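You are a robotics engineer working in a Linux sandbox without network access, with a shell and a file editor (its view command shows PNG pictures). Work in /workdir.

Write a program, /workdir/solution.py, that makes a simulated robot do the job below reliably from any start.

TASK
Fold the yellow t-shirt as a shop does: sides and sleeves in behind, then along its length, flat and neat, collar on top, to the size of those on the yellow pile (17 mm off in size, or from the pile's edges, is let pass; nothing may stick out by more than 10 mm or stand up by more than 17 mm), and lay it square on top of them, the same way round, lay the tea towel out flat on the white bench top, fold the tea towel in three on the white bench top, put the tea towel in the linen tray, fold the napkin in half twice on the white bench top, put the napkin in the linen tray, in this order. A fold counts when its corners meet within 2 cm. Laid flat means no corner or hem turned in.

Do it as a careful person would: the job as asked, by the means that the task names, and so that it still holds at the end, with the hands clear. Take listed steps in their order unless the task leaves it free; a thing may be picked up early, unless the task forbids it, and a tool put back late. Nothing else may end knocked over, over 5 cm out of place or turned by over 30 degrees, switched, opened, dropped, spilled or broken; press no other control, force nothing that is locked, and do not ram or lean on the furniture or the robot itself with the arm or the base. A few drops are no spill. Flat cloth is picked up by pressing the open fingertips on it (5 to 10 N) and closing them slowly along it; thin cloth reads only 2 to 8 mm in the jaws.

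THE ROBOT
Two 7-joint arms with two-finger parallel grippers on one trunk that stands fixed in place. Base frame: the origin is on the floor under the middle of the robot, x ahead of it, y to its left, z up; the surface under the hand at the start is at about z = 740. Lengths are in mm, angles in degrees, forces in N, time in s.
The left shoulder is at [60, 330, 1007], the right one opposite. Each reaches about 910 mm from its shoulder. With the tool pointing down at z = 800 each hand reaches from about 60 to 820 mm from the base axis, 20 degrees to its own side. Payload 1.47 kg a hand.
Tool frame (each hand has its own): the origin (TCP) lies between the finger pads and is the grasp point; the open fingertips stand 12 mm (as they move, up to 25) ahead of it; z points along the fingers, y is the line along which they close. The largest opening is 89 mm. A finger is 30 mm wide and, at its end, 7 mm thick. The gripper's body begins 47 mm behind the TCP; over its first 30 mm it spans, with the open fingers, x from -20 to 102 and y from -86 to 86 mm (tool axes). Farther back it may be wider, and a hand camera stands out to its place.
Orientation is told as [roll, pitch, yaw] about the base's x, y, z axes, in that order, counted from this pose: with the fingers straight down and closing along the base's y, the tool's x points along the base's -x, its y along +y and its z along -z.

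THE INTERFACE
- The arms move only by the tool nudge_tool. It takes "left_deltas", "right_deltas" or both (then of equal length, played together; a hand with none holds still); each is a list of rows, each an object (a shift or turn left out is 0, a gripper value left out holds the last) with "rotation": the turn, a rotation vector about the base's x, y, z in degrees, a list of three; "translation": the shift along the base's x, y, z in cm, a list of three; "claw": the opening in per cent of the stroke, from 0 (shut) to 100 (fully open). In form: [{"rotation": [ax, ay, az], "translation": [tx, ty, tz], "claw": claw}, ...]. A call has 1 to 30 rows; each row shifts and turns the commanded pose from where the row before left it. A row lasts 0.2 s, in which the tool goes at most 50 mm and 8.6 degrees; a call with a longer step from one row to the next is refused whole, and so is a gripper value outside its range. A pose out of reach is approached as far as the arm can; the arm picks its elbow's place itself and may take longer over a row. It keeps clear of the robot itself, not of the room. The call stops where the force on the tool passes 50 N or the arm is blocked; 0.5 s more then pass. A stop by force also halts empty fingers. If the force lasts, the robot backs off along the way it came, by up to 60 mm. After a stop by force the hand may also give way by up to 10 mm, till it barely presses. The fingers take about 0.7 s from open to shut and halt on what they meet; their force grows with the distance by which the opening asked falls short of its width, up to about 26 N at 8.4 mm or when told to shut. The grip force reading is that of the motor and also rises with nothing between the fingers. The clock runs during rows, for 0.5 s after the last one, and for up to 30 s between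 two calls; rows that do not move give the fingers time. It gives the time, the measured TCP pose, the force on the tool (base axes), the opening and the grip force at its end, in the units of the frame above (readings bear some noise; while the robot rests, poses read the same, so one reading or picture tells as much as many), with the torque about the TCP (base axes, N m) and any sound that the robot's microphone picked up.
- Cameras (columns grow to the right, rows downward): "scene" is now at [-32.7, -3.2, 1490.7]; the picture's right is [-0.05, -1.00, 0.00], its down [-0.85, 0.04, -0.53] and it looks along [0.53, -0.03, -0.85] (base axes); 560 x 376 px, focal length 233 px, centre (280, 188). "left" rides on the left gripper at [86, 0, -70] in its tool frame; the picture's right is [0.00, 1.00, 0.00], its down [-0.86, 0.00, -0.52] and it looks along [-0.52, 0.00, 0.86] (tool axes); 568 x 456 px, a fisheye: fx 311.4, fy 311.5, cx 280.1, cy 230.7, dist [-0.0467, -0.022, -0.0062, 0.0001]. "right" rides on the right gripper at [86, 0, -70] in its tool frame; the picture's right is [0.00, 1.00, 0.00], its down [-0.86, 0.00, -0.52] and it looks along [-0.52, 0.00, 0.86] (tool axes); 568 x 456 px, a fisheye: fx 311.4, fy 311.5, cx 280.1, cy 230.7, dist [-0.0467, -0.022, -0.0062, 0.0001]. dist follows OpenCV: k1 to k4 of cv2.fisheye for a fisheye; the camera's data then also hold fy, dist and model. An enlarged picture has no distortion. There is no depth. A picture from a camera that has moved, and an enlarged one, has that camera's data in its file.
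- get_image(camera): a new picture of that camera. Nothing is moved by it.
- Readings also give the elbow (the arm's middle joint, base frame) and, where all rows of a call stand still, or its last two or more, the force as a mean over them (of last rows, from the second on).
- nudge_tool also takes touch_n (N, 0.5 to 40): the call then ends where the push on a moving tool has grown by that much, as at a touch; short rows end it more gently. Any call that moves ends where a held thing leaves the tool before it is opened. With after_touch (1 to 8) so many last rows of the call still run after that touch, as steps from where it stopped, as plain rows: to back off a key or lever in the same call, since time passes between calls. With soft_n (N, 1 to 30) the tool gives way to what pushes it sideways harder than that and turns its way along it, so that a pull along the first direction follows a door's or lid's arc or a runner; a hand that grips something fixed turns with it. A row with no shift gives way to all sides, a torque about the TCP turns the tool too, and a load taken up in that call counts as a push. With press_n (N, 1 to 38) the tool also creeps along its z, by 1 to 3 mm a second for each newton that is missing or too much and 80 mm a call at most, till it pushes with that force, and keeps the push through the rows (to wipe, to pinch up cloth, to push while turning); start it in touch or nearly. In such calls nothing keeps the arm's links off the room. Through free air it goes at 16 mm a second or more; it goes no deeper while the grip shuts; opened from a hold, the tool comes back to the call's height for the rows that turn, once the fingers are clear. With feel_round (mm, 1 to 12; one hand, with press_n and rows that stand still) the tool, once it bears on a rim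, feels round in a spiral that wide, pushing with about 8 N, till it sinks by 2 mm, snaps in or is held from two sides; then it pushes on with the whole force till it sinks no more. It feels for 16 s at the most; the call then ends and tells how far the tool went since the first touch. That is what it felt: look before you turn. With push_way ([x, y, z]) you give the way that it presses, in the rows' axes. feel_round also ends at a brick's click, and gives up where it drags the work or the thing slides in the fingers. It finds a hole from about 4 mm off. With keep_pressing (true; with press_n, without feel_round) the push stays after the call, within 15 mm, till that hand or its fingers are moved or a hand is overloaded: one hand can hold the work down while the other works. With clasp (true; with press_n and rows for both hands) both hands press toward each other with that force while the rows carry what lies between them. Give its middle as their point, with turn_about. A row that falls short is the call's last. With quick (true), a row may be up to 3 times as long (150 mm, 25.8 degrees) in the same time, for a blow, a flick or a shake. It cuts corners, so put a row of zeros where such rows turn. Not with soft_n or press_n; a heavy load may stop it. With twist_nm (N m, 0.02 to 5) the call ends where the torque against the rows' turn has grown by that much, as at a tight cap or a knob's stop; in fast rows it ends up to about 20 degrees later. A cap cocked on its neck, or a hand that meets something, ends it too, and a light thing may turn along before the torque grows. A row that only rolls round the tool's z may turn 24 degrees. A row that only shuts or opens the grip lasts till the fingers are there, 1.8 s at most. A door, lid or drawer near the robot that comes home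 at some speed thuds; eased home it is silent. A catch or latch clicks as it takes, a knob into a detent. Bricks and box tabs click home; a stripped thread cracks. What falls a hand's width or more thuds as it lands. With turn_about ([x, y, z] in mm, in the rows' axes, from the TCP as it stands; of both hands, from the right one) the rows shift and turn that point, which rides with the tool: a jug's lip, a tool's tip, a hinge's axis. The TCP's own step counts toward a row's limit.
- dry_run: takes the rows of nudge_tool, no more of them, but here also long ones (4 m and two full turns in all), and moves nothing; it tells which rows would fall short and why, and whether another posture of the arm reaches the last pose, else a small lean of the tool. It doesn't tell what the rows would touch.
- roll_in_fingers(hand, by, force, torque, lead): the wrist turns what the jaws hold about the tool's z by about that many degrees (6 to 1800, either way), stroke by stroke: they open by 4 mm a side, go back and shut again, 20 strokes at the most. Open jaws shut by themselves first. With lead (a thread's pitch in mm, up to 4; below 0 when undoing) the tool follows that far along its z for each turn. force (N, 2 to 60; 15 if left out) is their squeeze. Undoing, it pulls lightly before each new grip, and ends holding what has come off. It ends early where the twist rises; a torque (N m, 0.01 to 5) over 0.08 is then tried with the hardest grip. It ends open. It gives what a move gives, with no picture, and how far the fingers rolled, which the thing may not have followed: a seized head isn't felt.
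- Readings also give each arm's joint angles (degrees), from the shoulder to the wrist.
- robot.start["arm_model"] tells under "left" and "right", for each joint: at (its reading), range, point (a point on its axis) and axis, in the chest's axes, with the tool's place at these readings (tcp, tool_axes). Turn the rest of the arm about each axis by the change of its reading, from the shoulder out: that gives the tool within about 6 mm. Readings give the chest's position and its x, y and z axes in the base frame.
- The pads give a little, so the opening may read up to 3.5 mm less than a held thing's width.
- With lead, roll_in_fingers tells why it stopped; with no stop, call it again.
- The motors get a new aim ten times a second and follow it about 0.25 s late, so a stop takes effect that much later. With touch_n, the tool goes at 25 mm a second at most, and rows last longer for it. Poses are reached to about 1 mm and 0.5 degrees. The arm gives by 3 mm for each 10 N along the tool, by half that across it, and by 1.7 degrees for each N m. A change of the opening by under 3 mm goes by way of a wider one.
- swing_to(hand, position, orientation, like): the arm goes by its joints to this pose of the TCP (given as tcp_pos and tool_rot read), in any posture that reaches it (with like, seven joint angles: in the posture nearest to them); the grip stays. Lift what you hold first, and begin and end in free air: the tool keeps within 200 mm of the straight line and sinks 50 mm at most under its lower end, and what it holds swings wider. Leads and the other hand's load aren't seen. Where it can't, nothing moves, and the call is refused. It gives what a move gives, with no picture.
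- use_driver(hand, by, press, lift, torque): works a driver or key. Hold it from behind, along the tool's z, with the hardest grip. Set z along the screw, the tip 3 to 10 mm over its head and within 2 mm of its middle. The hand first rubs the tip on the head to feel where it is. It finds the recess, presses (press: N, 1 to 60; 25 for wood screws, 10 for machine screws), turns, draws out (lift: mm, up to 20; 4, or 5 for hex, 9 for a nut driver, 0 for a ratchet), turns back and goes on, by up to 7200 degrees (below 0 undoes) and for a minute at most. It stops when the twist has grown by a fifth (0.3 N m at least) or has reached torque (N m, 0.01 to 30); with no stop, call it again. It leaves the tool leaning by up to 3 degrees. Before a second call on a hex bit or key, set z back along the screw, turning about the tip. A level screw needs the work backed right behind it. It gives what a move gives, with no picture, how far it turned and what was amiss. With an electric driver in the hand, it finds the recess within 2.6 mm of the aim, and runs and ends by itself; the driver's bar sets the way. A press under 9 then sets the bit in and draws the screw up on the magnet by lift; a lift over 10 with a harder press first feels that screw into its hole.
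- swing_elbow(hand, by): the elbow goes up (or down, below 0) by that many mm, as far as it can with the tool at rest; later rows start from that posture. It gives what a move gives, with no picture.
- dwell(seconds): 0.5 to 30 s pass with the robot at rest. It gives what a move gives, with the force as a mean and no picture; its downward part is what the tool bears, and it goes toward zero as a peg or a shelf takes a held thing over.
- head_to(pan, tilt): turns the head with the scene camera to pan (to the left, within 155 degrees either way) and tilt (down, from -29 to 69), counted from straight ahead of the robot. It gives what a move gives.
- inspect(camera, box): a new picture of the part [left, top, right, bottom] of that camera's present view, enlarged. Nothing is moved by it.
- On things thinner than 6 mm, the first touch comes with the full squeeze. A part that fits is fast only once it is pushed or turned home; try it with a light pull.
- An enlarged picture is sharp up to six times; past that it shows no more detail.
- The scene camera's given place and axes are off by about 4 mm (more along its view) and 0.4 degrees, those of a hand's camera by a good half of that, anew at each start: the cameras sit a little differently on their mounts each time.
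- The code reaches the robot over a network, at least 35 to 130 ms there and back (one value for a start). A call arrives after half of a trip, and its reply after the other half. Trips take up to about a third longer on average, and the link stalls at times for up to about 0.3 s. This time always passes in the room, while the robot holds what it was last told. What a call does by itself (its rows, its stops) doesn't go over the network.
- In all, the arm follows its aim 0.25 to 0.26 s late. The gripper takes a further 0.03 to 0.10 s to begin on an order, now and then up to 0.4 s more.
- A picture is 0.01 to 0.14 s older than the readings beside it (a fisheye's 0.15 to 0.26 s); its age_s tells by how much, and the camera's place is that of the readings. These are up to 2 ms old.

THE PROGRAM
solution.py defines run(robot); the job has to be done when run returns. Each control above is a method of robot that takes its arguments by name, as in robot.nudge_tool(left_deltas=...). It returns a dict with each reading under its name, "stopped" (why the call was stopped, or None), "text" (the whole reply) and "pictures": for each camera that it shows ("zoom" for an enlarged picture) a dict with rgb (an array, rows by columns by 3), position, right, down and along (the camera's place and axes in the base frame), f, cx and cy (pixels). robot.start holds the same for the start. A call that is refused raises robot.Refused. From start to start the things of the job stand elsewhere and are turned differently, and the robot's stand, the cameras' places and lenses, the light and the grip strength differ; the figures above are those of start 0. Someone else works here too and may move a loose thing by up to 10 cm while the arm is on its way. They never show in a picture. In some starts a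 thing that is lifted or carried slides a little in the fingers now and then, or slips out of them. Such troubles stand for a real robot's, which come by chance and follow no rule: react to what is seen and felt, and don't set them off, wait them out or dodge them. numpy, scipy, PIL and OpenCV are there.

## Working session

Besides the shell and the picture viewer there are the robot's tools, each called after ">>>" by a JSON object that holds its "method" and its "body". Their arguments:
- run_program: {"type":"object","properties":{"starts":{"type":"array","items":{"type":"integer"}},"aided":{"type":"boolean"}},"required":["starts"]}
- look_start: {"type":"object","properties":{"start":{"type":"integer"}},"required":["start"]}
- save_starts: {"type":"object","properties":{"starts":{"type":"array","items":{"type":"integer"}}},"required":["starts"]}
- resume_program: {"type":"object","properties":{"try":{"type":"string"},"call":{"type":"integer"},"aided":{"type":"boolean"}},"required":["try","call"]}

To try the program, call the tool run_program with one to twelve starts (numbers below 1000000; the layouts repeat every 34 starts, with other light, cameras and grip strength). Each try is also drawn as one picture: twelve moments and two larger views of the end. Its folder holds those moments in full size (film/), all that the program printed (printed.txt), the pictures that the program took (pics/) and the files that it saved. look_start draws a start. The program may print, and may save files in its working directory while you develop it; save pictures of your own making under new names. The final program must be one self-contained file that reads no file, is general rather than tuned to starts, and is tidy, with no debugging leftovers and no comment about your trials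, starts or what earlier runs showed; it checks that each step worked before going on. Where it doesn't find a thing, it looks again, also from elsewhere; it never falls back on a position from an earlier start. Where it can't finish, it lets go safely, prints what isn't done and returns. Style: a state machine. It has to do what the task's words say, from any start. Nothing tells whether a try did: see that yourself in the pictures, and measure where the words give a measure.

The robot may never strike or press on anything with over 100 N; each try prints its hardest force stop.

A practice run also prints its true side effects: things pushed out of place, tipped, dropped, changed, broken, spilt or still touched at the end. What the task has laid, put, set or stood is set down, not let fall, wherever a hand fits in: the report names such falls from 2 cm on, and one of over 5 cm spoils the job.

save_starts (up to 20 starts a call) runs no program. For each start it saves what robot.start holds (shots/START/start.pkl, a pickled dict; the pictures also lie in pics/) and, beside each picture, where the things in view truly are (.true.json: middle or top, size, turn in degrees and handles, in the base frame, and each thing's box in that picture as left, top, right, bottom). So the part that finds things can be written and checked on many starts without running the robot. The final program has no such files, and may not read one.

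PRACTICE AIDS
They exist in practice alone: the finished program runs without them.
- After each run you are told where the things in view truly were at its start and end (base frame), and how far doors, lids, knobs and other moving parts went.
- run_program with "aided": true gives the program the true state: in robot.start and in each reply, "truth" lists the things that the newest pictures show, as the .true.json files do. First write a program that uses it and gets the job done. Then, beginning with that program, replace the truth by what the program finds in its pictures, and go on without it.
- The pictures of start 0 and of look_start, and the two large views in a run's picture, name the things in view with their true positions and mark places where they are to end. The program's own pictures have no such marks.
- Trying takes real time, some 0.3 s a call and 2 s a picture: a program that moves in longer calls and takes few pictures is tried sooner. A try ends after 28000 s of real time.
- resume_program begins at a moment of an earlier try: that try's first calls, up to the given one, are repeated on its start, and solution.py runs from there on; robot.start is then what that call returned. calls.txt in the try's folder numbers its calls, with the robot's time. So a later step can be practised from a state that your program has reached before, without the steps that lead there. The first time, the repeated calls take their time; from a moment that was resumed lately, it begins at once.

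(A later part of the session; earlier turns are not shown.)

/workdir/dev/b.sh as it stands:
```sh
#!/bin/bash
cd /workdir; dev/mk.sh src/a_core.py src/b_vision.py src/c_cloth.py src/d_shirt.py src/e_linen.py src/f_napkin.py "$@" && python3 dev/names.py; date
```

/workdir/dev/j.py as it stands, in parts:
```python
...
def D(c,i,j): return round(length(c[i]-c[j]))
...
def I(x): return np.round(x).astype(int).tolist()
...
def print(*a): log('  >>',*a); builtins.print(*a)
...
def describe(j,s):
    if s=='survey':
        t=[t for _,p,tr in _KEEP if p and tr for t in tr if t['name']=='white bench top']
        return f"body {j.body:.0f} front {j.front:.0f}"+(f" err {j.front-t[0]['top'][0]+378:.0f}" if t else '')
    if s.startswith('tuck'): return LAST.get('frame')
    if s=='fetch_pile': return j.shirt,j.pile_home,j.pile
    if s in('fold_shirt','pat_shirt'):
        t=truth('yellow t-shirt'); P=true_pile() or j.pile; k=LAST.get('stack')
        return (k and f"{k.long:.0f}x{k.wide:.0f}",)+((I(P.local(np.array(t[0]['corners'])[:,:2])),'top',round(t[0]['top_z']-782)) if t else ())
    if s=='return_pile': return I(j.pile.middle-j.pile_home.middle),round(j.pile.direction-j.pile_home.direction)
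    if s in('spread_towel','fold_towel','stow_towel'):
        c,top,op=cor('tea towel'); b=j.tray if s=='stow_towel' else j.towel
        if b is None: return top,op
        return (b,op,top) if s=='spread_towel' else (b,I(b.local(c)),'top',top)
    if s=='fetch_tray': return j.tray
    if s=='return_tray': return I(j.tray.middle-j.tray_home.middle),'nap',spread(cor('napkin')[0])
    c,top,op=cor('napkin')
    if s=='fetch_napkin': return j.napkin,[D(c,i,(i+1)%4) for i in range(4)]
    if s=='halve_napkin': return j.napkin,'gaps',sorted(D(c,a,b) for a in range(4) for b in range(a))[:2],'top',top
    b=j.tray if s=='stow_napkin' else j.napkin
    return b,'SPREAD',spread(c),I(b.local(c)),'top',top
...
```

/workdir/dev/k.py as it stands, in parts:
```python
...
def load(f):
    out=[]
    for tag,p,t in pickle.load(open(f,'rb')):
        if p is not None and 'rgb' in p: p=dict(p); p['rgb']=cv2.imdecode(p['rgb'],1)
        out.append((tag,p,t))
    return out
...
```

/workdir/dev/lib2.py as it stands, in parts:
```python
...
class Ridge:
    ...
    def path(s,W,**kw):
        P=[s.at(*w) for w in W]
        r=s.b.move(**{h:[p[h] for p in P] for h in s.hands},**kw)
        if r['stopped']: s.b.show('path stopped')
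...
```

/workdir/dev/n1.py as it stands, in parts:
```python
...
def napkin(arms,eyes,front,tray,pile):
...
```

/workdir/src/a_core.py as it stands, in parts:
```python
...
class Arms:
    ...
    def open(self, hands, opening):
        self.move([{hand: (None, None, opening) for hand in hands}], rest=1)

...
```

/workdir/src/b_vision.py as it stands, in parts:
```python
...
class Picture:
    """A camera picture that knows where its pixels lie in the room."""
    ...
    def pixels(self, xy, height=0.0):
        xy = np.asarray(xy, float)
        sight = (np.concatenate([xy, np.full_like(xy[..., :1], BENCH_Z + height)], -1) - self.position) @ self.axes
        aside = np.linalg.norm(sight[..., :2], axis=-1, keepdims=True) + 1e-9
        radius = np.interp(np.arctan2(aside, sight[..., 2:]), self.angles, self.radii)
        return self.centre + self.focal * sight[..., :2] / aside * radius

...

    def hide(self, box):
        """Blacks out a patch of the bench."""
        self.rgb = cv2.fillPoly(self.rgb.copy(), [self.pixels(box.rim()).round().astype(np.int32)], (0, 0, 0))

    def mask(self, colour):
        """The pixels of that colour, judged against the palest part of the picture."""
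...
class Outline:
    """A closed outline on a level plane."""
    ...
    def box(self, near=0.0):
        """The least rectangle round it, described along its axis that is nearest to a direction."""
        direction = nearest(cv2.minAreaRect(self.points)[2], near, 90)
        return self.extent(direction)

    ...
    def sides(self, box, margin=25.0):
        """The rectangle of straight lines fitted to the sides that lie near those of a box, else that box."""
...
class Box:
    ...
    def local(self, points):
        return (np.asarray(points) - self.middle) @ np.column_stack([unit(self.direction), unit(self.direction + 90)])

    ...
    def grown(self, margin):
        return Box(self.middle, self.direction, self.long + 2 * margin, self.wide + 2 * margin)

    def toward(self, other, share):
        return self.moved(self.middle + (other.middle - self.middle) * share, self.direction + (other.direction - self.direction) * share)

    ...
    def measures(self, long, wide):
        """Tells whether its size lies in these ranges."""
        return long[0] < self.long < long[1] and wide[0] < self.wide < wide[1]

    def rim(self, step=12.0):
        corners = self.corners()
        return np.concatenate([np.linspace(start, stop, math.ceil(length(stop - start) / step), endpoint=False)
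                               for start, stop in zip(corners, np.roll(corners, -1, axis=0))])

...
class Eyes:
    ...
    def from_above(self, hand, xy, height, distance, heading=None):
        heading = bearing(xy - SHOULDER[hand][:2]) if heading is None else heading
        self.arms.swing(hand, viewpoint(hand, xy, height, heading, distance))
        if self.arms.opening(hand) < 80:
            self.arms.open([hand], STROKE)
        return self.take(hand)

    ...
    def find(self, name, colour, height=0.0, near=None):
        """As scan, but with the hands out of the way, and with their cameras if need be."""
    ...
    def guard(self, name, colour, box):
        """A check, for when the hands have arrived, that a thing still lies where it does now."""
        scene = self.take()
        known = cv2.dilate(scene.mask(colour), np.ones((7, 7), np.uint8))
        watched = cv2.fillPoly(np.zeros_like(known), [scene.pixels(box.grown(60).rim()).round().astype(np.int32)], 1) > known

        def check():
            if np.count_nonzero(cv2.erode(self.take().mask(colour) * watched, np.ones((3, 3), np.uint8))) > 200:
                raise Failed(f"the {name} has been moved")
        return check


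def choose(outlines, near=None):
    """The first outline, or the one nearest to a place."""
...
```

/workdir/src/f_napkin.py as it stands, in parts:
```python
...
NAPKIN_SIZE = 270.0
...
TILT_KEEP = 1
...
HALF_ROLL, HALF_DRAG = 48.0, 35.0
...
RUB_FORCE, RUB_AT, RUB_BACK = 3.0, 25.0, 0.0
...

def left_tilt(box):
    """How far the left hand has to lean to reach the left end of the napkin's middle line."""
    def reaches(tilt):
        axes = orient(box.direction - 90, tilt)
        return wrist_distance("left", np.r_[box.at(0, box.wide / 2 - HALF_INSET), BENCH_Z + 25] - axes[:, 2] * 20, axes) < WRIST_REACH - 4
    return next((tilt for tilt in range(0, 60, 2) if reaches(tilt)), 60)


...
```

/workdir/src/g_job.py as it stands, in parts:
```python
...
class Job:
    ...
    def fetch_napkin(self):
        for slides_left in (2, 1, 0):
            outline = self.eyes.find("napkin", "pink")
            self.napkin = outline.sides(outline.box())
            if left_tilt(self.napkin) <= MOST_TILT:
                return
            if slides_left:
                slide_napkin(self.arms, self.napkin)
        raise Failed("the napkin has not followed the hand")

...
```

View /workdir/view/a.png

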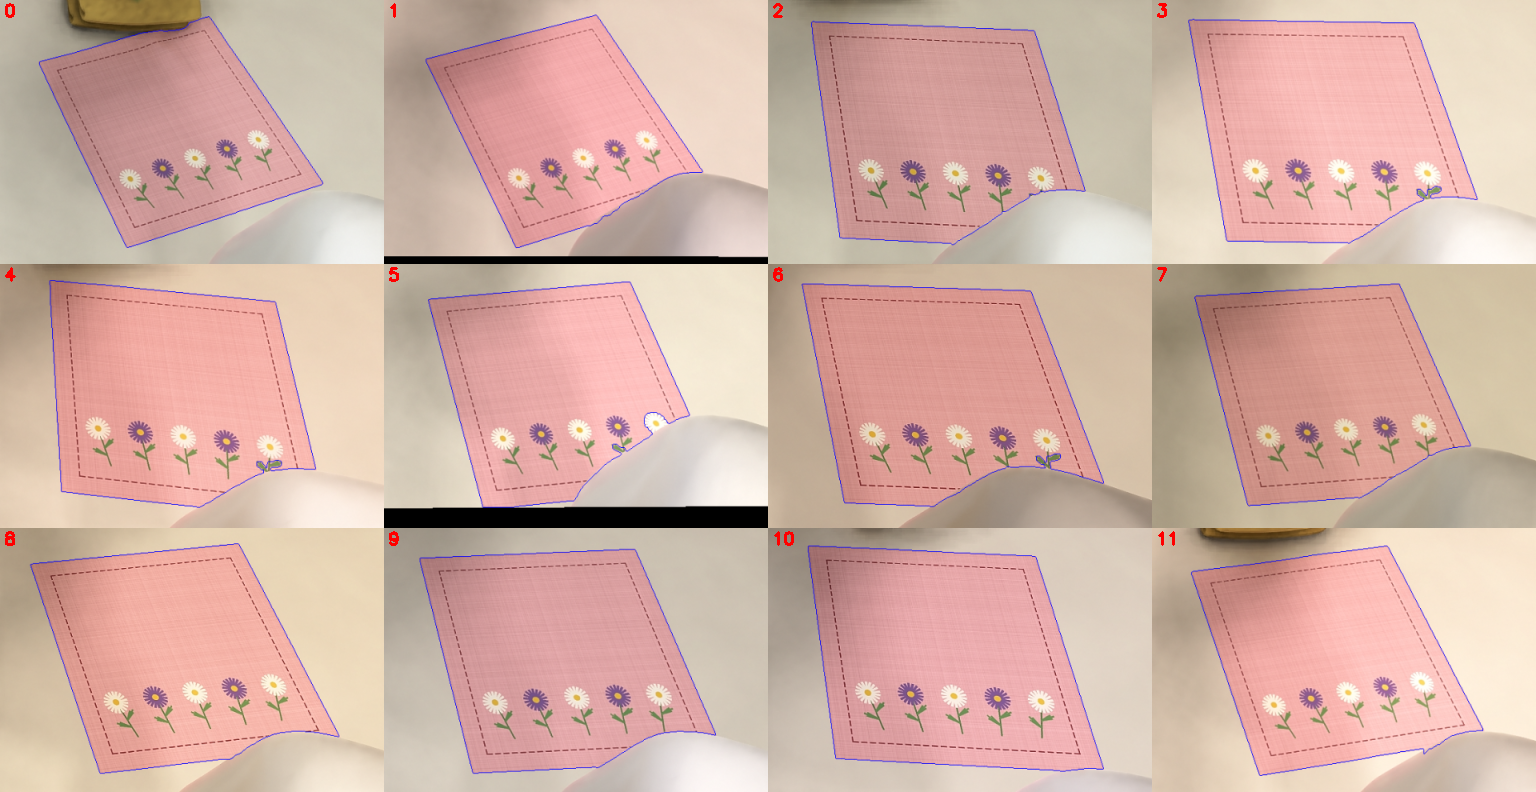

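```bash
cd /workdir; cat > dev/t14.py <<'E'
import sys,os,pickle; sys.path.insert(0,'/workdir/dev')
from k import *
exec(''.join(open(f'/workdir/src/{n}.py').read() for n in('a_core','b_vision')))
for f in sorted(glob.glob('keep/r35/*.pkl')):
    s=f[9:-4]; A=load(f); B=[]
    for tag,p,tr in [k for k in A if k[0]=='survey:r'][:2]:
        P=Picture(p); c=np.array([t for t in tr if t['name']=='napkin'][0]['own_corners'])[:,:2]; T=Outline(c).box()
        ol=choose(P.outlines('pink'),T.middle); B.append(ol.sides(ol.box()))
    print(s,[((b.middle-T.middle).round(1).tolist(),round(b.direction-T.direction,1),round(b.long),round(b.wide)) for b in B+[B[0].toward(B[1],.5)]])
E
python3 dev/t14.py; python3 - <<'E'
def sub(f,a,b):
    s=open(f).read(); assert a in s,(f,a); open(f,'w').write(s.replace(a,b))
sub('src/f_napkin.py','def left_tilt(box):','''def find_flat_napkin(eyes):
    """The box of the flat napkin, as the mean of two looks from opposite sides."""
    rough = eyes.find("napkin", "pink")
    outlines = [choose(eyes.from_above("right", rough.middle, 0, 400, heading).outlines("pink"), rough.middle) or rough
                for heading in (90, -90)]
    first, second = (outline.sides(outline.box()) for outline in outlines)
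    return first.toward(second, 0.5)


def left_tilt(box):''')
sub('src/g_job.py','''            outline = self.eyes.find("napkin", "pink")
            self.napkin = outline.sides(outline.box())
''','''            self.napkin = find_flat_napkin(self.eyes)
''')
sub('src/b_vision.py','''        known = cv2.dilate(scene.mask(colour), np.ones((7, 7), np.uint8))
        watched = cv2.fillPoly(np.zeros_like(known), [scene.pixels(box.grown(60).rim()).round().astype(np.int32)], 1) > known
''','''        known = cv2.dilate(scene.mask(colour) | scene.patch(box), np.ones((7, 7), np.uint8))
        watched = scene.patch(box.grown(60)) > known
''')
sub('src/b_vision.py','''    def hide(self, box):
        """Blacks out a patch of the bench."""
        self.rgb = cv2.fillPoly(self.rgb.copy(), [self.pixels(box.rim()).round().astype(np.int32)], (0, 0, 0))
''','''    def patch(self, box):
        """The pixels that show a box on the bench."""
        return cv2.fillPoly(np.zeros(self.rgb.shape[:2], np.uint8), [self.pixels(box.rim()).round().astype(np.int32)], 1)

    def hide(self, box):
        self.rgb = self.rgb * (1 - self.patch(box)[..., None])
''')
sub('dev/j.py',"    if s=='fetch_napkin': return j.napkin,","    if s=='fetch_napkin': return j.napkin,'tilt',left_tilt(j.napkin),I(j.napkin.local(c.mean(0))),")
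sub('dev/j.py',"    if s=='halve_napkin': return j.napkin,'gaps',sorted(D(c,a,b) for a in range(4) for b in range(a))[:2],","    if s=='halve_napkin': return j.napkin,'gaps',sorted(D(c,a,b) for a in range(4) for b in range(a))[:2],I(j.napkin.local(c)),")
E
cat > dev/var.py <<'E'
MODE='napkin'; STOP_AFTER='quarter_napkin'
VARIANTS={0:dict(),2:dict(HALF_ROLL=35),28:dict(RUB_AT=35),20:dict(),31:dict(TILT_KEEP=0),1:dict(TILT_KEEP=0,RUB_AT=35),4:dict(),11:dict(TILT_KEEP=0),
 13:dict(HALF_ROLL=35),16:dict(TILT_KEEP=0),30:dict(TILT_KEEP=0.5),27:dict(TILT_KEEP=0.5)}
E
dev/b.sh src/g_job.py dev/hook.py dev/j.py dev/var.py
```

```text
34 [([-3.8, 0.7], -0.9, 269, 271), ([0.4, -2.1], -0.7, 269, 271), ([-1.7, -0.7], -0.8, 269, 271)]
36 [([-1.0, 0.0], 0.2, 271, 271), ([0.2, 1.2], 0.2, 271, 271), ([-0.4, 0.6], 0.2, 271, 271)]
37 [([0.8, -4.1], 0.0, 269, 269), ([-2.2, 4.0], 0.0, 269, 268), ([-0.7, -0.1], 0.0, 269, 269)]
39 [([-0.8, -1.0], -0.3, 266, 266), ([-1.5, 3.5], -0.2, 267, 267), ([-1.1, 1.3], -0.2, 266, 266)]
42 [([0.2, 1.3], 0.1, 270, 270), ([0.7, 0.6], 0.0, 270, 270), ([0.5, 1.0], 0.1, 270, 270)]
44 [([-0.3, 4.3], 0.2, 267, 267), ([8.0, 9.0], 2.5, 250, 246), ([3.9, 6.6], 1.3, 267, 267)]
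45 [([1.1, -1.1], -0.0, 270, 270), ([-2.1, 2.0], 0.0, 270, 270), ([-0.5, 0.5], 0.0, 270, 270)]
46 [([-0.3, 0.4], 0.0, 270, 269), ([0.5, 0.0], 0.1, 270, 270), ([0.1, 0.2], 0.1, 270, 269)]
49 [([-2.9, 3.0], -0.1, 270, 271), ([2.9, -1.4], -0.1, 270, 270), ([-0.0, 0.8], -0.1, 270, 271)]
51 [([-0.2, -3.1], -0.1, 270, 269), ([-1.3, 3.1], -0.1, 269, 270), ([-0.8, 0.0], -0.1, 270, 269)]
60 [([3.9, 4.4], 0.3, 270, 270), ([-1.2, -4.2], 0.3, 270, 270), ([1.3, 0.1], 0.3, 270, 270)]
63 [([0.7, 1.3], 0.4, 268, 269), ([1.2, 1.2], 0.2, 269, 268), ([0.9, 1.3], 0.3, 268, 269)]
built
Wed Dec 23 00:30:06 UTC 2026
```

```bash
cd /workdir; python3 - <<'E'
def sub(f,a,b):
    s=open(f).read(); assert a in s,(f,a); open(f,'w').write(s.replace(a,b))
sub('src/f_napkin.py','''    first, second = (outline.sides(outline.box()) for outline in outlines)
    return first.toward(second, 0.5)
''','''    boxes = [outline.sides(outline.box()) for outline in outlines]
    boxes = [box for box in boxes if box.measures(*[(NAPKIN_SIZE - 9, NAPKIN_SIZE + 9)] * 2)] or boxes
    return boxes[0].toward(boxes[-1], 0.5)
''')
E
dev/b.sh src/g_job.py dev/hook.py dev/j.py dev/var.py
```

```text
built
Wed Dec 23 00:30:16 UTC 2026
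```

>>> {"method": "run_program", "body": {"starts": [0,2,28,20,31,1,4,11,13,16,30,27], "aided": true}}

```text
start 0: the program ran to its end; ended at 77 s after 47 calls; force stops 0; side effects: none; picture: runs/036_start0/film.png
truly, at the start (base frame, mm): yellow t-shirt middle [456.0, 120.0, 742.0], its own corners (two of the hem, then the upper outer ends) [[225.0, 287.0, 742.0], [225.0, -46.0, 742.0], [571.0, -132.0, 743.0], [571.0, 372.0, 743.0]], the middle of its top edge [659.0, 120.0, 742.0], 100% lying open; tea towel middle [357.0, 483.0, 758.0], its own corners [[300.0, 550.0, 741.0], [388.0, 618.0, 752.0], [407.0, 367.0, 741.0], [280.0, 355.0, 741.0]], 28% lying open; white bench top top [565.0, 120.0, 740.0], turned 90.0 degrees; tray top [602.0, 702.0, 745.0], turned -95.0 degrees; napkin middle [387.0, -344.0, 740.0], its own corners [[219.0, -254.0, 740.0], [298.0, -513.0, 740.0], [555.0, -432.0, 740.0], [478.0, -177.0, 740.0]], 100% lying open; linen tray middle [602.0, 702.0, 755.0], turned -95.0 degrees; folded yellow t-shirt middle [632.0, -317.0, 771.0], turned -88.0 degrees; folded yellow t-shirt middle [637.0, -310.0, 750.0], turned -91.0 degrees
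truly, at the end (base frame, mm): yellow t-shirt middle [515.0, 602.0, 784.0], its own corners (two of the hem, then the upper outer ends) [[457.0, 641.0, 741.0], [425.0, 582.0, 742.0], [545.0, 550.0, 746.0], [536.0, 663.0, 746.0]], the middle of its top edge [584.0, 674.0, 747.0], 17% lying open; tea towel middle [357.0, 483.0, 758.0], its own corners [[300.0, 550.0, 741.0], [388.0, 618.0, 752.0], [407.0, 367.0, 741.0], [280.0, 355.0, 741.0]], 28% lying open; white bench top top [565.0, 120.0, 740.0], turned 90.0 degrees; tray top [602.0, 702.0, 745.0], turned -95.0 degrees; napkin middle [387.0, -344.0, 740.0], its own corners [[219.0, -254.0, 740.0], [298.0, -513.0, 740.0], [555.0, -432.0, 740.0], [478.0, -177.0, 740.0]], 100% lying open; folded yellow t-shirt middle [632.0, -317.0, 771.0], turned -88.0 degrees; linen tray middle [602.0, 702.0, 755.0], turned -95.0 degrees; folded yellow t-shirt middle [637.0, -310.0, 750.0], turned -91.0 degrees
Trying to fold the napkin in half: the left hand cannot get to where it is needed.
Trying to fold the napkin in half: the left hand cannot get to where it is needed.
Not done: fold the napkin in half; fold the napkin in half again; put the napkin in the tray.

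start 2: the program ran to its end; ended at 77 s after 47 calls; force stops 0; side effects: none; picture: runs/036_start2/film.png
truly, at the start (base frame, mm): yellow t-shirt middle [456.0, 70.0, 742.0], its own corners (two of the hem, then the upper outer ends) [[224.0, 237.0, 742.0], [225.0, -96.0, 742.0], [571.0, -182.0, 743.0], [571.0, 323.0, 743.0]], the middle of its top edge [659.0, 70.0, 742.0], 100% lying open; tea towel middle [357.0, 433.0, 758.0], its own corners [[300.0, 500.0, 741.0], [387.0, 568.0, 752.0], [407.0, 317.0, 741.0], [280.0, 305.0, 741.0]], 28% lying open; white bench top top [565.0, 70.0, 740.0], turned 90.0 degrees; tray top [704.0, 574.0, 745.0], turned -97.0 degrees; napkin middle [363.0, -372.0, 740.0], its own corners [[196.0, -280.0, 740.0], [271.0, -539.0, 740.0], [530.0, -464.0, 740.0], [455.0, -205.0, 740.0]], 100% lying open; linen tray middle [704.0, 574.0, 755.0], turned -97.0 degrees; folded yellow t-shirt middle [754.0, -271.0, 771.0], turned -101.0 degrees; folded yellow t-shirt middle [761.0, -266.0, 750.0], turned -104.0 degrees
truly, at the end (base frame, mm): yellow t-shirt middle [511.0, 603.0, 782.0], its own corners (two of the hem, then the upper outer ends) [[448.0, 621.0, 741.0], [479.0, 575.0, 741.0], [528.0, 582.0, 741.0], [528.0, 715.0, 741.0]], the middle of its top edge [545.0, 528.0, 756.0], 17% lying open; tea towel middle [357.0, 433.0, 758.0], its own corners [[300.0, 500.0, 741.0], [388.0, 568.0, 752.0], [407.0, 317.0, 741.0], [280.0, 305.0, 741.0]], 28% lying open; white bench top top [565.0, 70.0, 740.0], turned 90.0 degrees; tray top [704.0, 574.0, 745.0], turned -97.0 degrees; napkin middle [363.0, -372.0, 740.0], its own corners [[196.0, -280.0, 740.0], [271.0, -539.0, 740.0], [530.0, -464.0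, 740.0], [455.0, -205.0, 740.0]], 100% lying open; linen tray middle [704.0, 574.0, 755.0], turned -97.0 degrees; folded yellow t-shirt middle [754.0, -271.0, 771.0], turned -101.0 degrees
Trying to fold the napkin in half: the left hand cannot get to where it is needed.
Trying to fold the napkin in half: the left hand cannot get to where it is needed.
Not done: fold the napkin in half; fold the napkin in half again; put the napkin in the tray.

start 28: the program ran to its end; ended at 71 s after 47 calls; force stops 0; side effects: none; picture: runs/036_start28/film.png
truly, at the start (base frame, mm): yellow t-shirt middle [456.0, 70.0, 742.0], its own corners (two of the hem, then the upper outer ends) [[224.0, 237.0, 742.0], [225.0, -96.0, 742.0], [571.0, -182.0, 743.0], [571.0, 323.0, 743.0]], the middle of its top edge [659.0, 70.0, 742.0], 100% lying open; tea towel middle [357.0, 433.0, 758.0], its own corners [[300.0, 500.0, 741.0], [387.0, 568.0, 752.0], [407.0, 317.0, 741.0], [280.0, 305.0, 741.0]], 28% lying open; white bench top top [565.0, 70.0, 740.0], turned 90.0 degrees; tray top [731.0, 579.0, 745.0], turned -32.0 degrees; napkin middle [370.0, -380.0, 740.0], its own corners [[279.0, -212.0, 740.0], [202.0, -471.0, 740.0], [461.0, -548.0, 740.0], [538.0, -289.0, 740.0]], 100% lying open; linen tray middle [731.0, 579.0, 755.0], turned -32.0 degrees
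truly, at the end (base frame, mm): yellow t-shirt middle [511.0, 608.0, 783.0], its own corners (two of the hem, then the upper outer ends) [[446.0, 674.0, 741.0], [448.0, 650.0, 741.0], [518.0, 585.0, 741.0], [542.0, 706.0, 741.0]], the middle of its top edge [612.0, 640.0, 758.0], 18% lying open; tea towel middle [357.0, 433.0, 758.0], its own corners [[300.0, 500.0, 741.0], [388.0, 568.0, 752.0], [407.0, 317.0, 741.0], [280.0, 305.0, 741.0]], 28% lying open; white bench top top [565.0, 70.0, 740.0], turned 90.0 degrees; tray top [731.0, 579.0, 745.0], turned -32.0 degrees; napkin middle [370.0, -380.0, 740.0], its own corners [[279.0, -212.0, 740.0], [202.0, -471.0, 740.0], [461.0, -548.0, 740.0], [538.0, -289.0, 740.0]], 100% lying open; linen tray middle [731.0, 579.0, 755.0], turned -32.0 degrees
Trying to fold the napkin in half: the left hand cannot get to where it is needed.
Trying to fold the napkin in half: the left hand cannot get to where it is needed.
Not done: fold the napkin in half; fold the napkin in half again; put the napkin in the tray.

start 20: the program ran to its end; ended at 76 s after 47 calls; force stops 0; side effects: none; picture: runs/036_start20/film.png
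truly, at the start (base frame, mm): yellow t-shirt middle [506.0, 20.0, 742.0], its own corners (two of the hem, then the upper outer ends) [[274.0, 187.0, 742.0], [275.0, -146.0, 742.0], [621.0, -232.0, 743.0], [621.0, 273.0, 743.0]], the middle of its top edge [709.0, 20.0, 742.0], 100% lying open; tea towel middle [407.0, 383.0, 758.0], its own corners [[350.0, 450.0, 741.0], [437.0, 518.0, 752.0], [457.0, 267.0, 741.0], [330.0, 255.0, 741.0]], 28% lying open; white bench top top [615.0, 20.0, 740.0], turned 90.0 degrees; tray top [659.0, 493.0, 745.0], turned 97.0 degrees; napkin middle [456.0, -398.0, 740.0], its own corners [[331.0, -254.0, 740.0], [312.0, -523.0, 740.0], [581.0, -542.0, 740.0], [600.0, -273.0, 740.0]], 100% lying open
truly, at the end (base frame, mm): yellow t-shirt middle [516.0, 602.0, 785.0], its own corners (two of the hem, then the upper outer ends) [[476.0, 607.0, 741.0], [490.0, 561.0, 741.0], [521.0, 612.0, 741.0], [575.0, 688.0, 747.0]], the middle of its top edge [622.0, 605.0, 757.0], 16% lying open; tea towel middle [407.0, 383.0, 758.0], its own corners [[350.0, 450.0, 741.0], [437.0, 518.0, 752.0], [457.0, 267.0, 741.0], [330.0, 255.0, 741.0]], 28% lying open; white bench top top [615.0, 20.0, 740.0], turned 90.0 degrees; tray top [659.0, 493.0, 745.0], turned 97.0 degrees; napkin middle [456.0, -398.0, 740.0], its own corners [[331.0, -254.0, 740.0], [312.0, -523.0, 740.0], [581.0, -542.0, 740.0], [600.0, -273.0, 740.0]], 100% lying open; linen tray middle [659.0, 493.0, 755.0], turned 97.0 degrees; folded yellow t-shirt middle [806.0, -363.0, 771.0], turned -111.0 degrees
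Trying to fold the napkin in half: the left hand cannot get to where it is needed.
Trying to fold the napkin in half: the left hand cannot get to where it is needed.
Not done: fold the napkin in half; fold the napkin in half again; put the napkin in the tray.

start 31: the program ran to its end; ended at 125 s after 60 calls; force stops 0; side effects: none; picture: runs/036_start31/film.png
truly, at the start (base frame, mm): yellow t-shirt middle [556.0, 70.0, 742.0], its own corners (two of the hem, then the upper outer ends) [[324.0, 237.0, 742.0], [325.0, -96.0, 742.0], [671.0, -182.0, 743.0], [671.0, 323.0, 743.0]], the middle of its top edge [759.0, 70.0, 742.0], 100% lying open; tea towel middle [457.0, 433.0, 758.0], its own corners [[400.0, 500.0, 741.0], [487.0, 568.0, 752.0], [507.0, 317.0, 741.0], [380.0, 305.0, 741.0]], 28% lying open; white bench top top [665.0, 70.0, 740.0], turned 90.0 degrees; tray top [713.0, 528.0, 745.0], turned -99.0 degrees; napkin middle [474.0, -366.0, 740.0], its own corners [[374.0, -203.0, 740.0], [311.0, -466.0, 740.0], [574.0, -529.0, 740.0], [637.0, -266.0, 740.0]], 100% lying open; linen tray middle [713.0, 528.0, 755.0], turned -99.0 degrees
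truly, at the end (base frame, mm): yellow t-shirt middle [511.0, 596.0, 781.0], its own corners (two of the hem, then the upper outer ends) [[489.0, 565.0, 742.0], [471.0, 493.0, 779.0], [534.0, 577.0, 741.0], [495.0, 688.0, 741.0]], the middle of its top edge [550.0, 537.0, 747.0], 19% lying open; tea towel middle [456.0, 434.0, 757.0], its own corners [[400.0, 500.0, 741.0], [477.0, 569.0, 741.0], [507.0, 317.0, 741.0], [380.0, 305.0, 741.0]], 28% lying open; white bench top top [665.0, 70.0, 740.0], turned 90.0 degrees; tray top [713.0, 528.0, 745.0], turned -99.0 degrees; napkin middle [458.0, -604.0, 745.0], its own corners [[496.0, -528.0, 745.0], [499.0, -528.0, 745.0], [522.0, -554.0, 742.0], [518.0, -557.0, 744.0]], 20% lying open; linen tray middle [713.0, 528.0, 755.0], turned -99.0 degrees
Not done: put the napkin in the tray.

start 1: the program ran to its end; ended at 130 s after 60 calls; force stops 0; side effects: none; picture: runs/036_start1/film.png
truly, at the start (base frame, mm): yellow t-shirt middle [456.0, -30.0, 742.0], its own corners (two of the hem, then the upper outer ends) [[225.0, 137.0, 742.0], [225.0, -196.0, 742.0], [571.0, -282.0, 743.0], [571.0, 223.0, 743.0]], the middle of its top edge [659.0, -30.0, 742.0], 100% lying open; tea towel middle [357.0, 333.0, 758.0], its own corners [[300.0, 400.0, 741.0], [387.0, 468.0, 752.0], [407.0, 217.0, 741.0], [280.0, 205.0, 741.0]], 28% lying open; white bench top top [565.0, -30.0, 740.0], turned 90.0 degrees; tray top [652.0, 369.0, 745.0], turned -4.0 degrees; napkin middle [384.0, -475.0, 740.0], its own corners [[239.0, -351.0, 740.0], [260.0, -620.0, 740.0], [529.0, -599.0, 740.0], [508.0, -330.0, 740.0]], 100% lying open; linen tray middle [652.0, 369.0, 755.0], turned -4.0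 degrees
truly, at the end (base frame, mm): yellow t-shirt middle [517.0, 604.0, 781.0], its own corners (two of the hem, then the upper outer ends) [[466.0, 619.0, 741.0], [484.0, 565.0, 742.0], [530.0, 596.0, 741.0], [546.0, 708.0, 741.0]], the middle of its top edge [535.0, 525.0, 749.0], 18% lying open; tea towel middle [357.0, 333.0, 758.0], its own corners [[300.0, 400.0, 741.0], [387.0, 468.0, 752.0], [407.0, 217.0, 741.0], [280.0, 205.0, 741.0]], 28% lying open; white bench top top [565.0, -30.0, 740.0], turned 90.0 degrees; tray top [652.0, 369.0, 745.0], turned -4.0 degrees; napkin middle [369.0, -598.0, 745.0], its own corners [[415.0, -538.0, 753.0], [406.0, -520.0, 740.0], [425.0, -540.0, 741.0], [427.0, -573.0, 741.0]], 20% lying open; linen tray middle [652.0, 369.0, 755.0], turned -4.0 degrees; folded yellow t-shirt middle [772.0, -317.0, 771.0], turned -68.0 degrees
Not done: put the napkin in the tray.

start 4: the program ran to its end; ended at 133 s after 62 calls; force stops 0; side effects: none; picture: runs/036_start4/film.png
truly, at the start (base frame, mm): yellow t-shirt middle [506.0, -30.0, 742.0], its own corners (two of the hem, then the upper outer ends) [[275.0, 137.0, 742.0], [275.0, -196.0, 742.0], [621.0, -282.0, 743.0], [621.0, 223.0, 743.0]], the middle of its top edge [709.0, -30.0, 742.0], 100% lying open; tea towel middle [407.0, 333.0, 758.0], its own corners [[350.0, 400.0, 741.0], [437.0, 468.0, 752.0], [457.0, 217.0, 741.0], [330.0, 205.0, 741.0]], 28% lying open; white bench top top [615.0, -30.0, 740.0], turned 90.0 degrees; tray top [683.0, 450.0, 745.0], turned -74.0 degrees; napkin middle [413.0, -451.0, 740.0], its own corners [[283.0, -311.0, 740.0], [273.0, -581.0, 740.0], [543.0, -591.0, 740.0], [553.0, -321.0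, 740.0]], 100% lying open; folded yellow t-shirt middle [828.0, -337.0, 771.0], turned -99.0 degrees; folded yellow t-shirt middle [834.0, -332.0, 750.0], turned -101.0 degrees
truly, at the end (base frame, mm): yellow t-shirt middle [514.0, 599.0, 782.0], its own corners (two of the hem, then the upper outer ends) [[471.0, 636.0, 741.0], [454.0, 566.0, 741.0], [513.0, 583.0, 741.0], [524.0, 695.0, 741.0]], the middle of its top edge [555.0, 547.0, 751.0], 17% lying open; tea towel middle [407.0, 333.0, 758.0], its own corners [[350.0, 400.0, 741.0], [438.0, 468.0, 751.0], [457.0, 217.0, 741.0], [330.0, 205.0, 741.0]], 28% lying open; white bench top top [615.0, -30.0, 740.0], turned 90.0 degrees; tray top [683.0, 450.0, 745.0], turned -74.0 degrees; napkin middle [412.0, -610.0, 742.0], its own corners [[468.0, -544.0, 741.0], [472.0, -542.0, 740.0], [479.0, -563.0, 740.0], [472.0, -564.0, 741.0]], 22% lying open; linen tray middle [683.0, 450.0, 755.0], turned -74.0 degrees
Not done: put the napkin in the tray.

start 11: the program ran to its end; ended at 136 s after 73 calls; force stops 0; side effects: none; picture: runs/036_start11/film.png
truly, at the start (base frame, mm): yellow t-shirt middle [456.0, -30.0, 742.0], its own corners (two of the hem, then the upper outer ends) [[225.0, 137.0, 742.0], [225.0, -196.0, 742.0], [571.0, -282.0, 743.0], [571.0, 222.0, 743.0]], the middle of its top edge [659.0, -30.0, 742.0], 100% lying open; tea towel middle [357.0, 333.0, 758.0], its own corners [[300.0, 400.0, 741.0], [388.0, 468.0, 752.0], [407.0, 217.0, 741.0], [280.0, 205.0, 741.0]], 28% lying open; white bench top top [565.0, -30.0, 740.0], turned 90.0 degrees; tray top [565.0, 643.0, 745.0], turned -8.0 degrees; napkin middle [386.0, -473.0, 740.0], its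 own corners [[256.0, -333.0, 740.0], [246.0, -603.0, 740.0], [516.0, -613.0, 740.0], [526.0, -343.0, 740.0]], 100% lying open
truly, at the end (base frame, mm): yellow t-shirt middle [506.0, 616.0, 774.0], its own corners (two of the hem, then the upper outer ends) [[459.0, 603.0, 746.0], [495.0, 577.0, 747.0], [528.0, 610.0, 746.0], [561.0, 698.0, 746.0]], the middle of its top edge [608.0, 614.0, 775.0], 18% lying open; tea towel middle [357.0, 333.0, 758.0], its own corners [[300.0, 400.0, 741.0], [388.0, 468.0, 752.0], [407.0, 217.0, 741.0], [280.0, 205.0, 741.0]], 28% lying open; white bench top top [565.0, -30.0, 740.0], turned 90.0 degrees; tray top [565.0, 643.0, 745.0], turned -8.0 degrees; napkin middle [384.0, -22.0, 745.0], its own corners [[258.0, -60.0, 740.0], [492.0, 2.0, 740.0], [497.0, 49.0, 740.0], [273.0, -68.0, 747.0]], 19% lying open; linen tray middle [565.0, 643.0, 755.0], turned -8.0 degrees; folded yellow t-shirt middle [692.0, -431.0, 771.0], turned -92.0 degrees; folded yellow t-shirt middle [698.0, -425.0, 750.0], turned -95.0 degrees
Trying to fold the napkin in half: the napkin was not held.
Trying to fold the napkin in half: the napkin was not held.
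Not done: fold the napkin in half; fold the napkin in half again; put the napkin in the tray.

start 13: the program ran to its end; ended at 123 s after 60 calls; force stops 0; side effects: none; picture: runs/036_start13/film.png
truly, at the start (base frame, mm): yellow t-shirt middle [506.0, -30.0, 742.0], its own corners (two of the hem, then the upper outer ends) [[275.0, 137.0, 742.0], [275.0, -196.0, 742.0], [621.0, -282.0, 743.0], [621.0, 222.0, 743.0]], the middle of its top edge [709.0, -30.0, 742.0], 100% lying open; tea towel middle [407.0, 333.0, 758.0], its own corners [[350.0, 400.0, 741.0], [438.0, 468.0, 752.0], [457.0, 217.0, 741.0], [330.0, 205.0, 741.0]], 28% lying open; white bench top top [615.0, -30.0, 740.0], turned 90.0 degrees; tray top [708.0, 449.0, 745.0], turned -87.0 degrees; napkin middle [435.0, -479.0, 740.0], its own corners [[286.0, -359.0, 740.0], [315.0, -628.0, 740.0], [584.0, -599.0, 740.0], [555.0, -330.0, 740.0]], 100% lying open
truly, at the end (base frame, mm): yellow t-shirt middle [510.0, 611.0, 777.0], its own corners (two of the hem, then the upper outer ends) [[472.0, 622.0, 741.0], [499.0, 579.0, 741.0], [517.0, 614.0, 741.0], [545.0, 691.0, 741.0]], the middle of its top edge [598.0, 626.0, 763.0], 17% lying open; tea towel middle [407.0, 333.0, 758.0], its own corners [[350.0, 400.0, 741.0], [437.0, 468.0, 751.0], [457.0, 217.0, 741.0], [330.0, 205.0, 741.0]], 28% lying open; white bench top top [615.0, -30.0, 740.0], turned 90.0 degrees; tray top [708.0, 449.0, 745.0], turned -87.0 degrees; napkin middle [410.0, -606.0, 744.0], its own corners [[451.0, -527.0, 741.0], [462.0, -534.0, 740.0], [480.0, -561.0, 741.0], [473.0, -562.0, 742.0]], 23% lying open; folded yellow t-shirt middle [685.0, -450.0, 771.0], turned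 -93.0 degrees; folded yellow t-shirt middle [691.0, -444.0, 750.0], turned -95.0 degrees; linen tray middle [708.0, 449.0, 755.0], turned -87.0 degrees
Not done: put the napkin in the tray.

start 16: the program ran to its end; ended at 158 s after 89 calls; force stops 0; side effects: none; picture: runs/036_start16/film.png
truly, at the start (base frame, mm): yellow t-shirt middle [456.0, -80.0, 742.0], its own corners (two of the hem, then the upper outer ends) [[225.0, 87.0, 742.0], [225.0, -246.0, 742.0], [571.0, -332.0, 743.0], [571.0, 173.0, 743.0]], the middle of its top edge [659.0, -80.0, 742.0], 100% lying open; tea towel middle [357.0, 283.0, 758.0], its own corners [[300.0, 350.0, 741.0], [387.0, 418.0, 752.0], [407.0, 167.0, 741.0], [280.0, 155.0, 741.0]], 28% lying open; white bench top top [565.0, -80.0, 740.0], turned 90.0 degrees; tray top [702.0, 487.0, 745.0], turned -176.0 degrees; napkin middle [385.0, -493.0, 740.0], its own corners [[250.0, -358.0, 740.0], [250.0, -628.0, 740.0], [520.0, -628.0, 740.0], [520.0, -358.0, 740.0]], 100% lying open
truly, at the end (base frame, mm): yellow t-shirt middle [515.0, 597.0, 785.0], its own corners (two of the hem, then the upper outer ends) [[470.0, 599.0, 742.0], [493.0, 550.0, 742.0], [517.0, 597.0, 741.0], [542.0, 683.0, 741.0]], the middle of its top edge [596.0, 628.0, 762.0], 17% lying open; tea towel middle [357.0, 283.0, 758.0], its own corners [[300.0, 350.0, 741.0], [387.0, 418.0, 752.0], [407.0, 167.0, 741.0], [280.0, 155.0, 741.0]], 28% lying open; white bench top top [565.0, -80.0, 740.0], turned 90.0 degrees; tray top [702.0, 487.0, 745.0], turned -176.0 degrees; napkin middle [319.0, -609.0, 743.0], its own corners [[218.0, -534.0, 743.0], [396.0, -534.0, 748.0], [418.0, -551.0, 741.0],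 [208.0, -552.0, 744.0]], 35% lying open; folded yellow t-shirt middle [696.0, -434.0, 771.0], turned -88.0 degrees; linen tray middle [702.0, 487.0, 755.0], turned -176.0 degrees; folded yellow t-shirt middle [701.0, -428.0, 750.0], turned -91.0 degrees
Trying to fold the napkin in half again: the napkin's end was not caught.
Trying to fold the napkin in half again: the napkin's end was not caught.
Trying to fold the napkin in half again: the napkin's end was not caught.
Not done: fold the napkin in half again; put the napkin in the tray.

start 30: the program ran to its end; ended at 118 s after 60 calls; force stops 0; side effects: none; picture: runs/036_start30/film.png
truly, at the start (base frame, mm): yellow t-shirt middle [456.0, -30.0, 742.0], its own corners (two of the hem, then the upper outer ends) [[225.0, 137.0, 742.0], [225.0, -196.0, 742.0], [571.0, -282.0, 743.0], [571.0, 223.0, 743.0]], the middle of its top edge [659.0, -30.0, 742.0], 100% lying open; tea towel middle [357.0, 333.0, 758.0], its own corners [[300.0, 400.0, 741.0], [387.0, 468.0, 752.0], [407.0, 217.0, 741.0], [280.0, 205.0, 741.0]], 28% lying open; white bench top top [565.0, -30.0, 740.0], turned 90.0 degrees; tray top [731.0, 457.0, 745.0], turned -76.0 degrees; napkin middle [369.0, -484.0, 740.0], its own corners [[270.0, -321.0, 740.0], [206.0, -583.0, 740.0], [468.0, -647.0, 740.0], [532.0, -385.0, 740.0]], 100% lying open; linen tray middle [731.0, 457.0, 755.0], turned -76.0 degrees
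truly, at the end (base frame, mm): yellow t-shirt middle [498.0, 602.0, 775.0], its own corners (two of the hem, then the upper outer ends) [[466.0, 625.0, 741.0], [489.0, 572.0, 741.0], [518.0, 608.0, 741.0], [543.0, 692.0, 741.0]], the middle of its top edge [567.0, 628.0, 790.0], 17% lying open; tea towel middle [357.0, 333.0, 758.0], its own corners [[300.0, 400.0, 741.0], [387.0, 468.0, 751.0], [407.0, 217.0, 741.0], [280.0, 205.0, 741.0]], 28% lying open; white bench top top [565.0, -30.0, 740.0], turned 90.0 degrees; tray top [731.0, 457.0, 745.0], turned -76.0 degrees; napkin middle [362.0, -612.0, 744.0], its own corners [[420.0, -552.0, 741.0], [433.0, -553.0, 740.0], [431.0, -566.0, 741.0], [421.0, -575.0, 741.0]], 23% lying open; linen tray middle [731.0, 457.0, 755.0], turned -76.0 degrees; folded yellow t-shirt middle [774.0, -367.0, 771.0], turned -81.0 degrees; folded yellow t-shirt middle [779.0, -360.0, 750.0], turned -84.0 degrees
Not done: put the napkin in the tray.

start 27: the program ran to its end; ended at 167 s after 85 calls; force stops 0; side effects: none; picture: runs/036_start27/film.png
truly, at the start (base frame, mm): yellow t-shirt middle [506.0, -80.0, 742.0], its own corners (two of the hem, then the upper outer ends) [[275.0, 87.0, 742.0], [275.0, -246.0, 742.0], [621.0, -332.0, 743.0], [621.0, 173.0, 743.0]], the middle of its top edge [709.0, -80.0, 742.0], 100% lying open; tea towel middle [407.0, 283.0, 758.0], its own corners [[350.0, 350.0, 741.0], [437.0, 418.0, 752.0], [457.0, 167.0, 741.0], [330.0, 155.0, 741.0]], 28% lying open; white bench top top [615.0, -80.0, 740.0], turned 90.0 degrees; tray top [727.0, 438.0, 745.0], turned 24.0 degrees; napkin middle [391.0, -523.0, 740.0], its own corners [[263.0, -381.0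, 740.0], [249.0, -651.0, 740.0], [519.0, -665.0, 740.0], [533.0, -395.0, 740.0]], 100% lying open
truly, at the end (base frame, mm): yellow t-shirt middle [524.0, 604.0, 780.0], its own corners (two of the hem, then the upper outer ends) [[462.0, 621.0, 741.0], [478.0, 579.0, 741.0], [529.0, 619.0, 741.0], [561.0, 700.0, 743.0]], the middle of its top edge [627.0, 593.0, 748.0], 16% lying open; tea towel middle [407.0, 283.0, 758.0], its own corners [[350.0, 350.0, 741.0], [437.0, 418.0, 752.0], [457.0, 167.0, 741.0], [330.0, 155.0, 741.0]], 28% lying open; white bench top top [615.0, -80.0, 740.0], turned 90.0 degrees; tray top [727.0, 438.0, 745.0], turned 24.0 degrees; napkin middle [377.0, -20.0, 744.0], its own corners [[251.0, -61.0, 740.0], [460.0, 64.0, 740.0], [487.0, 48.0, 749.0], [275.0, -52.0, 749.0]], 23% lying open; linen tray middle [727.0, 438.0, 755.0], turned 24.0 degrees; folded yellow t-shirt middle [822.0, -398.0, 771.0], turned -109.0 degrees
Trying to fold the napkin in half: the napkin was not held.
Trying to fold the napkin in half: the napkin was not held.
Not done: fold the napkin in half; fold the napkin in half again; put the napkin in the tray.
```

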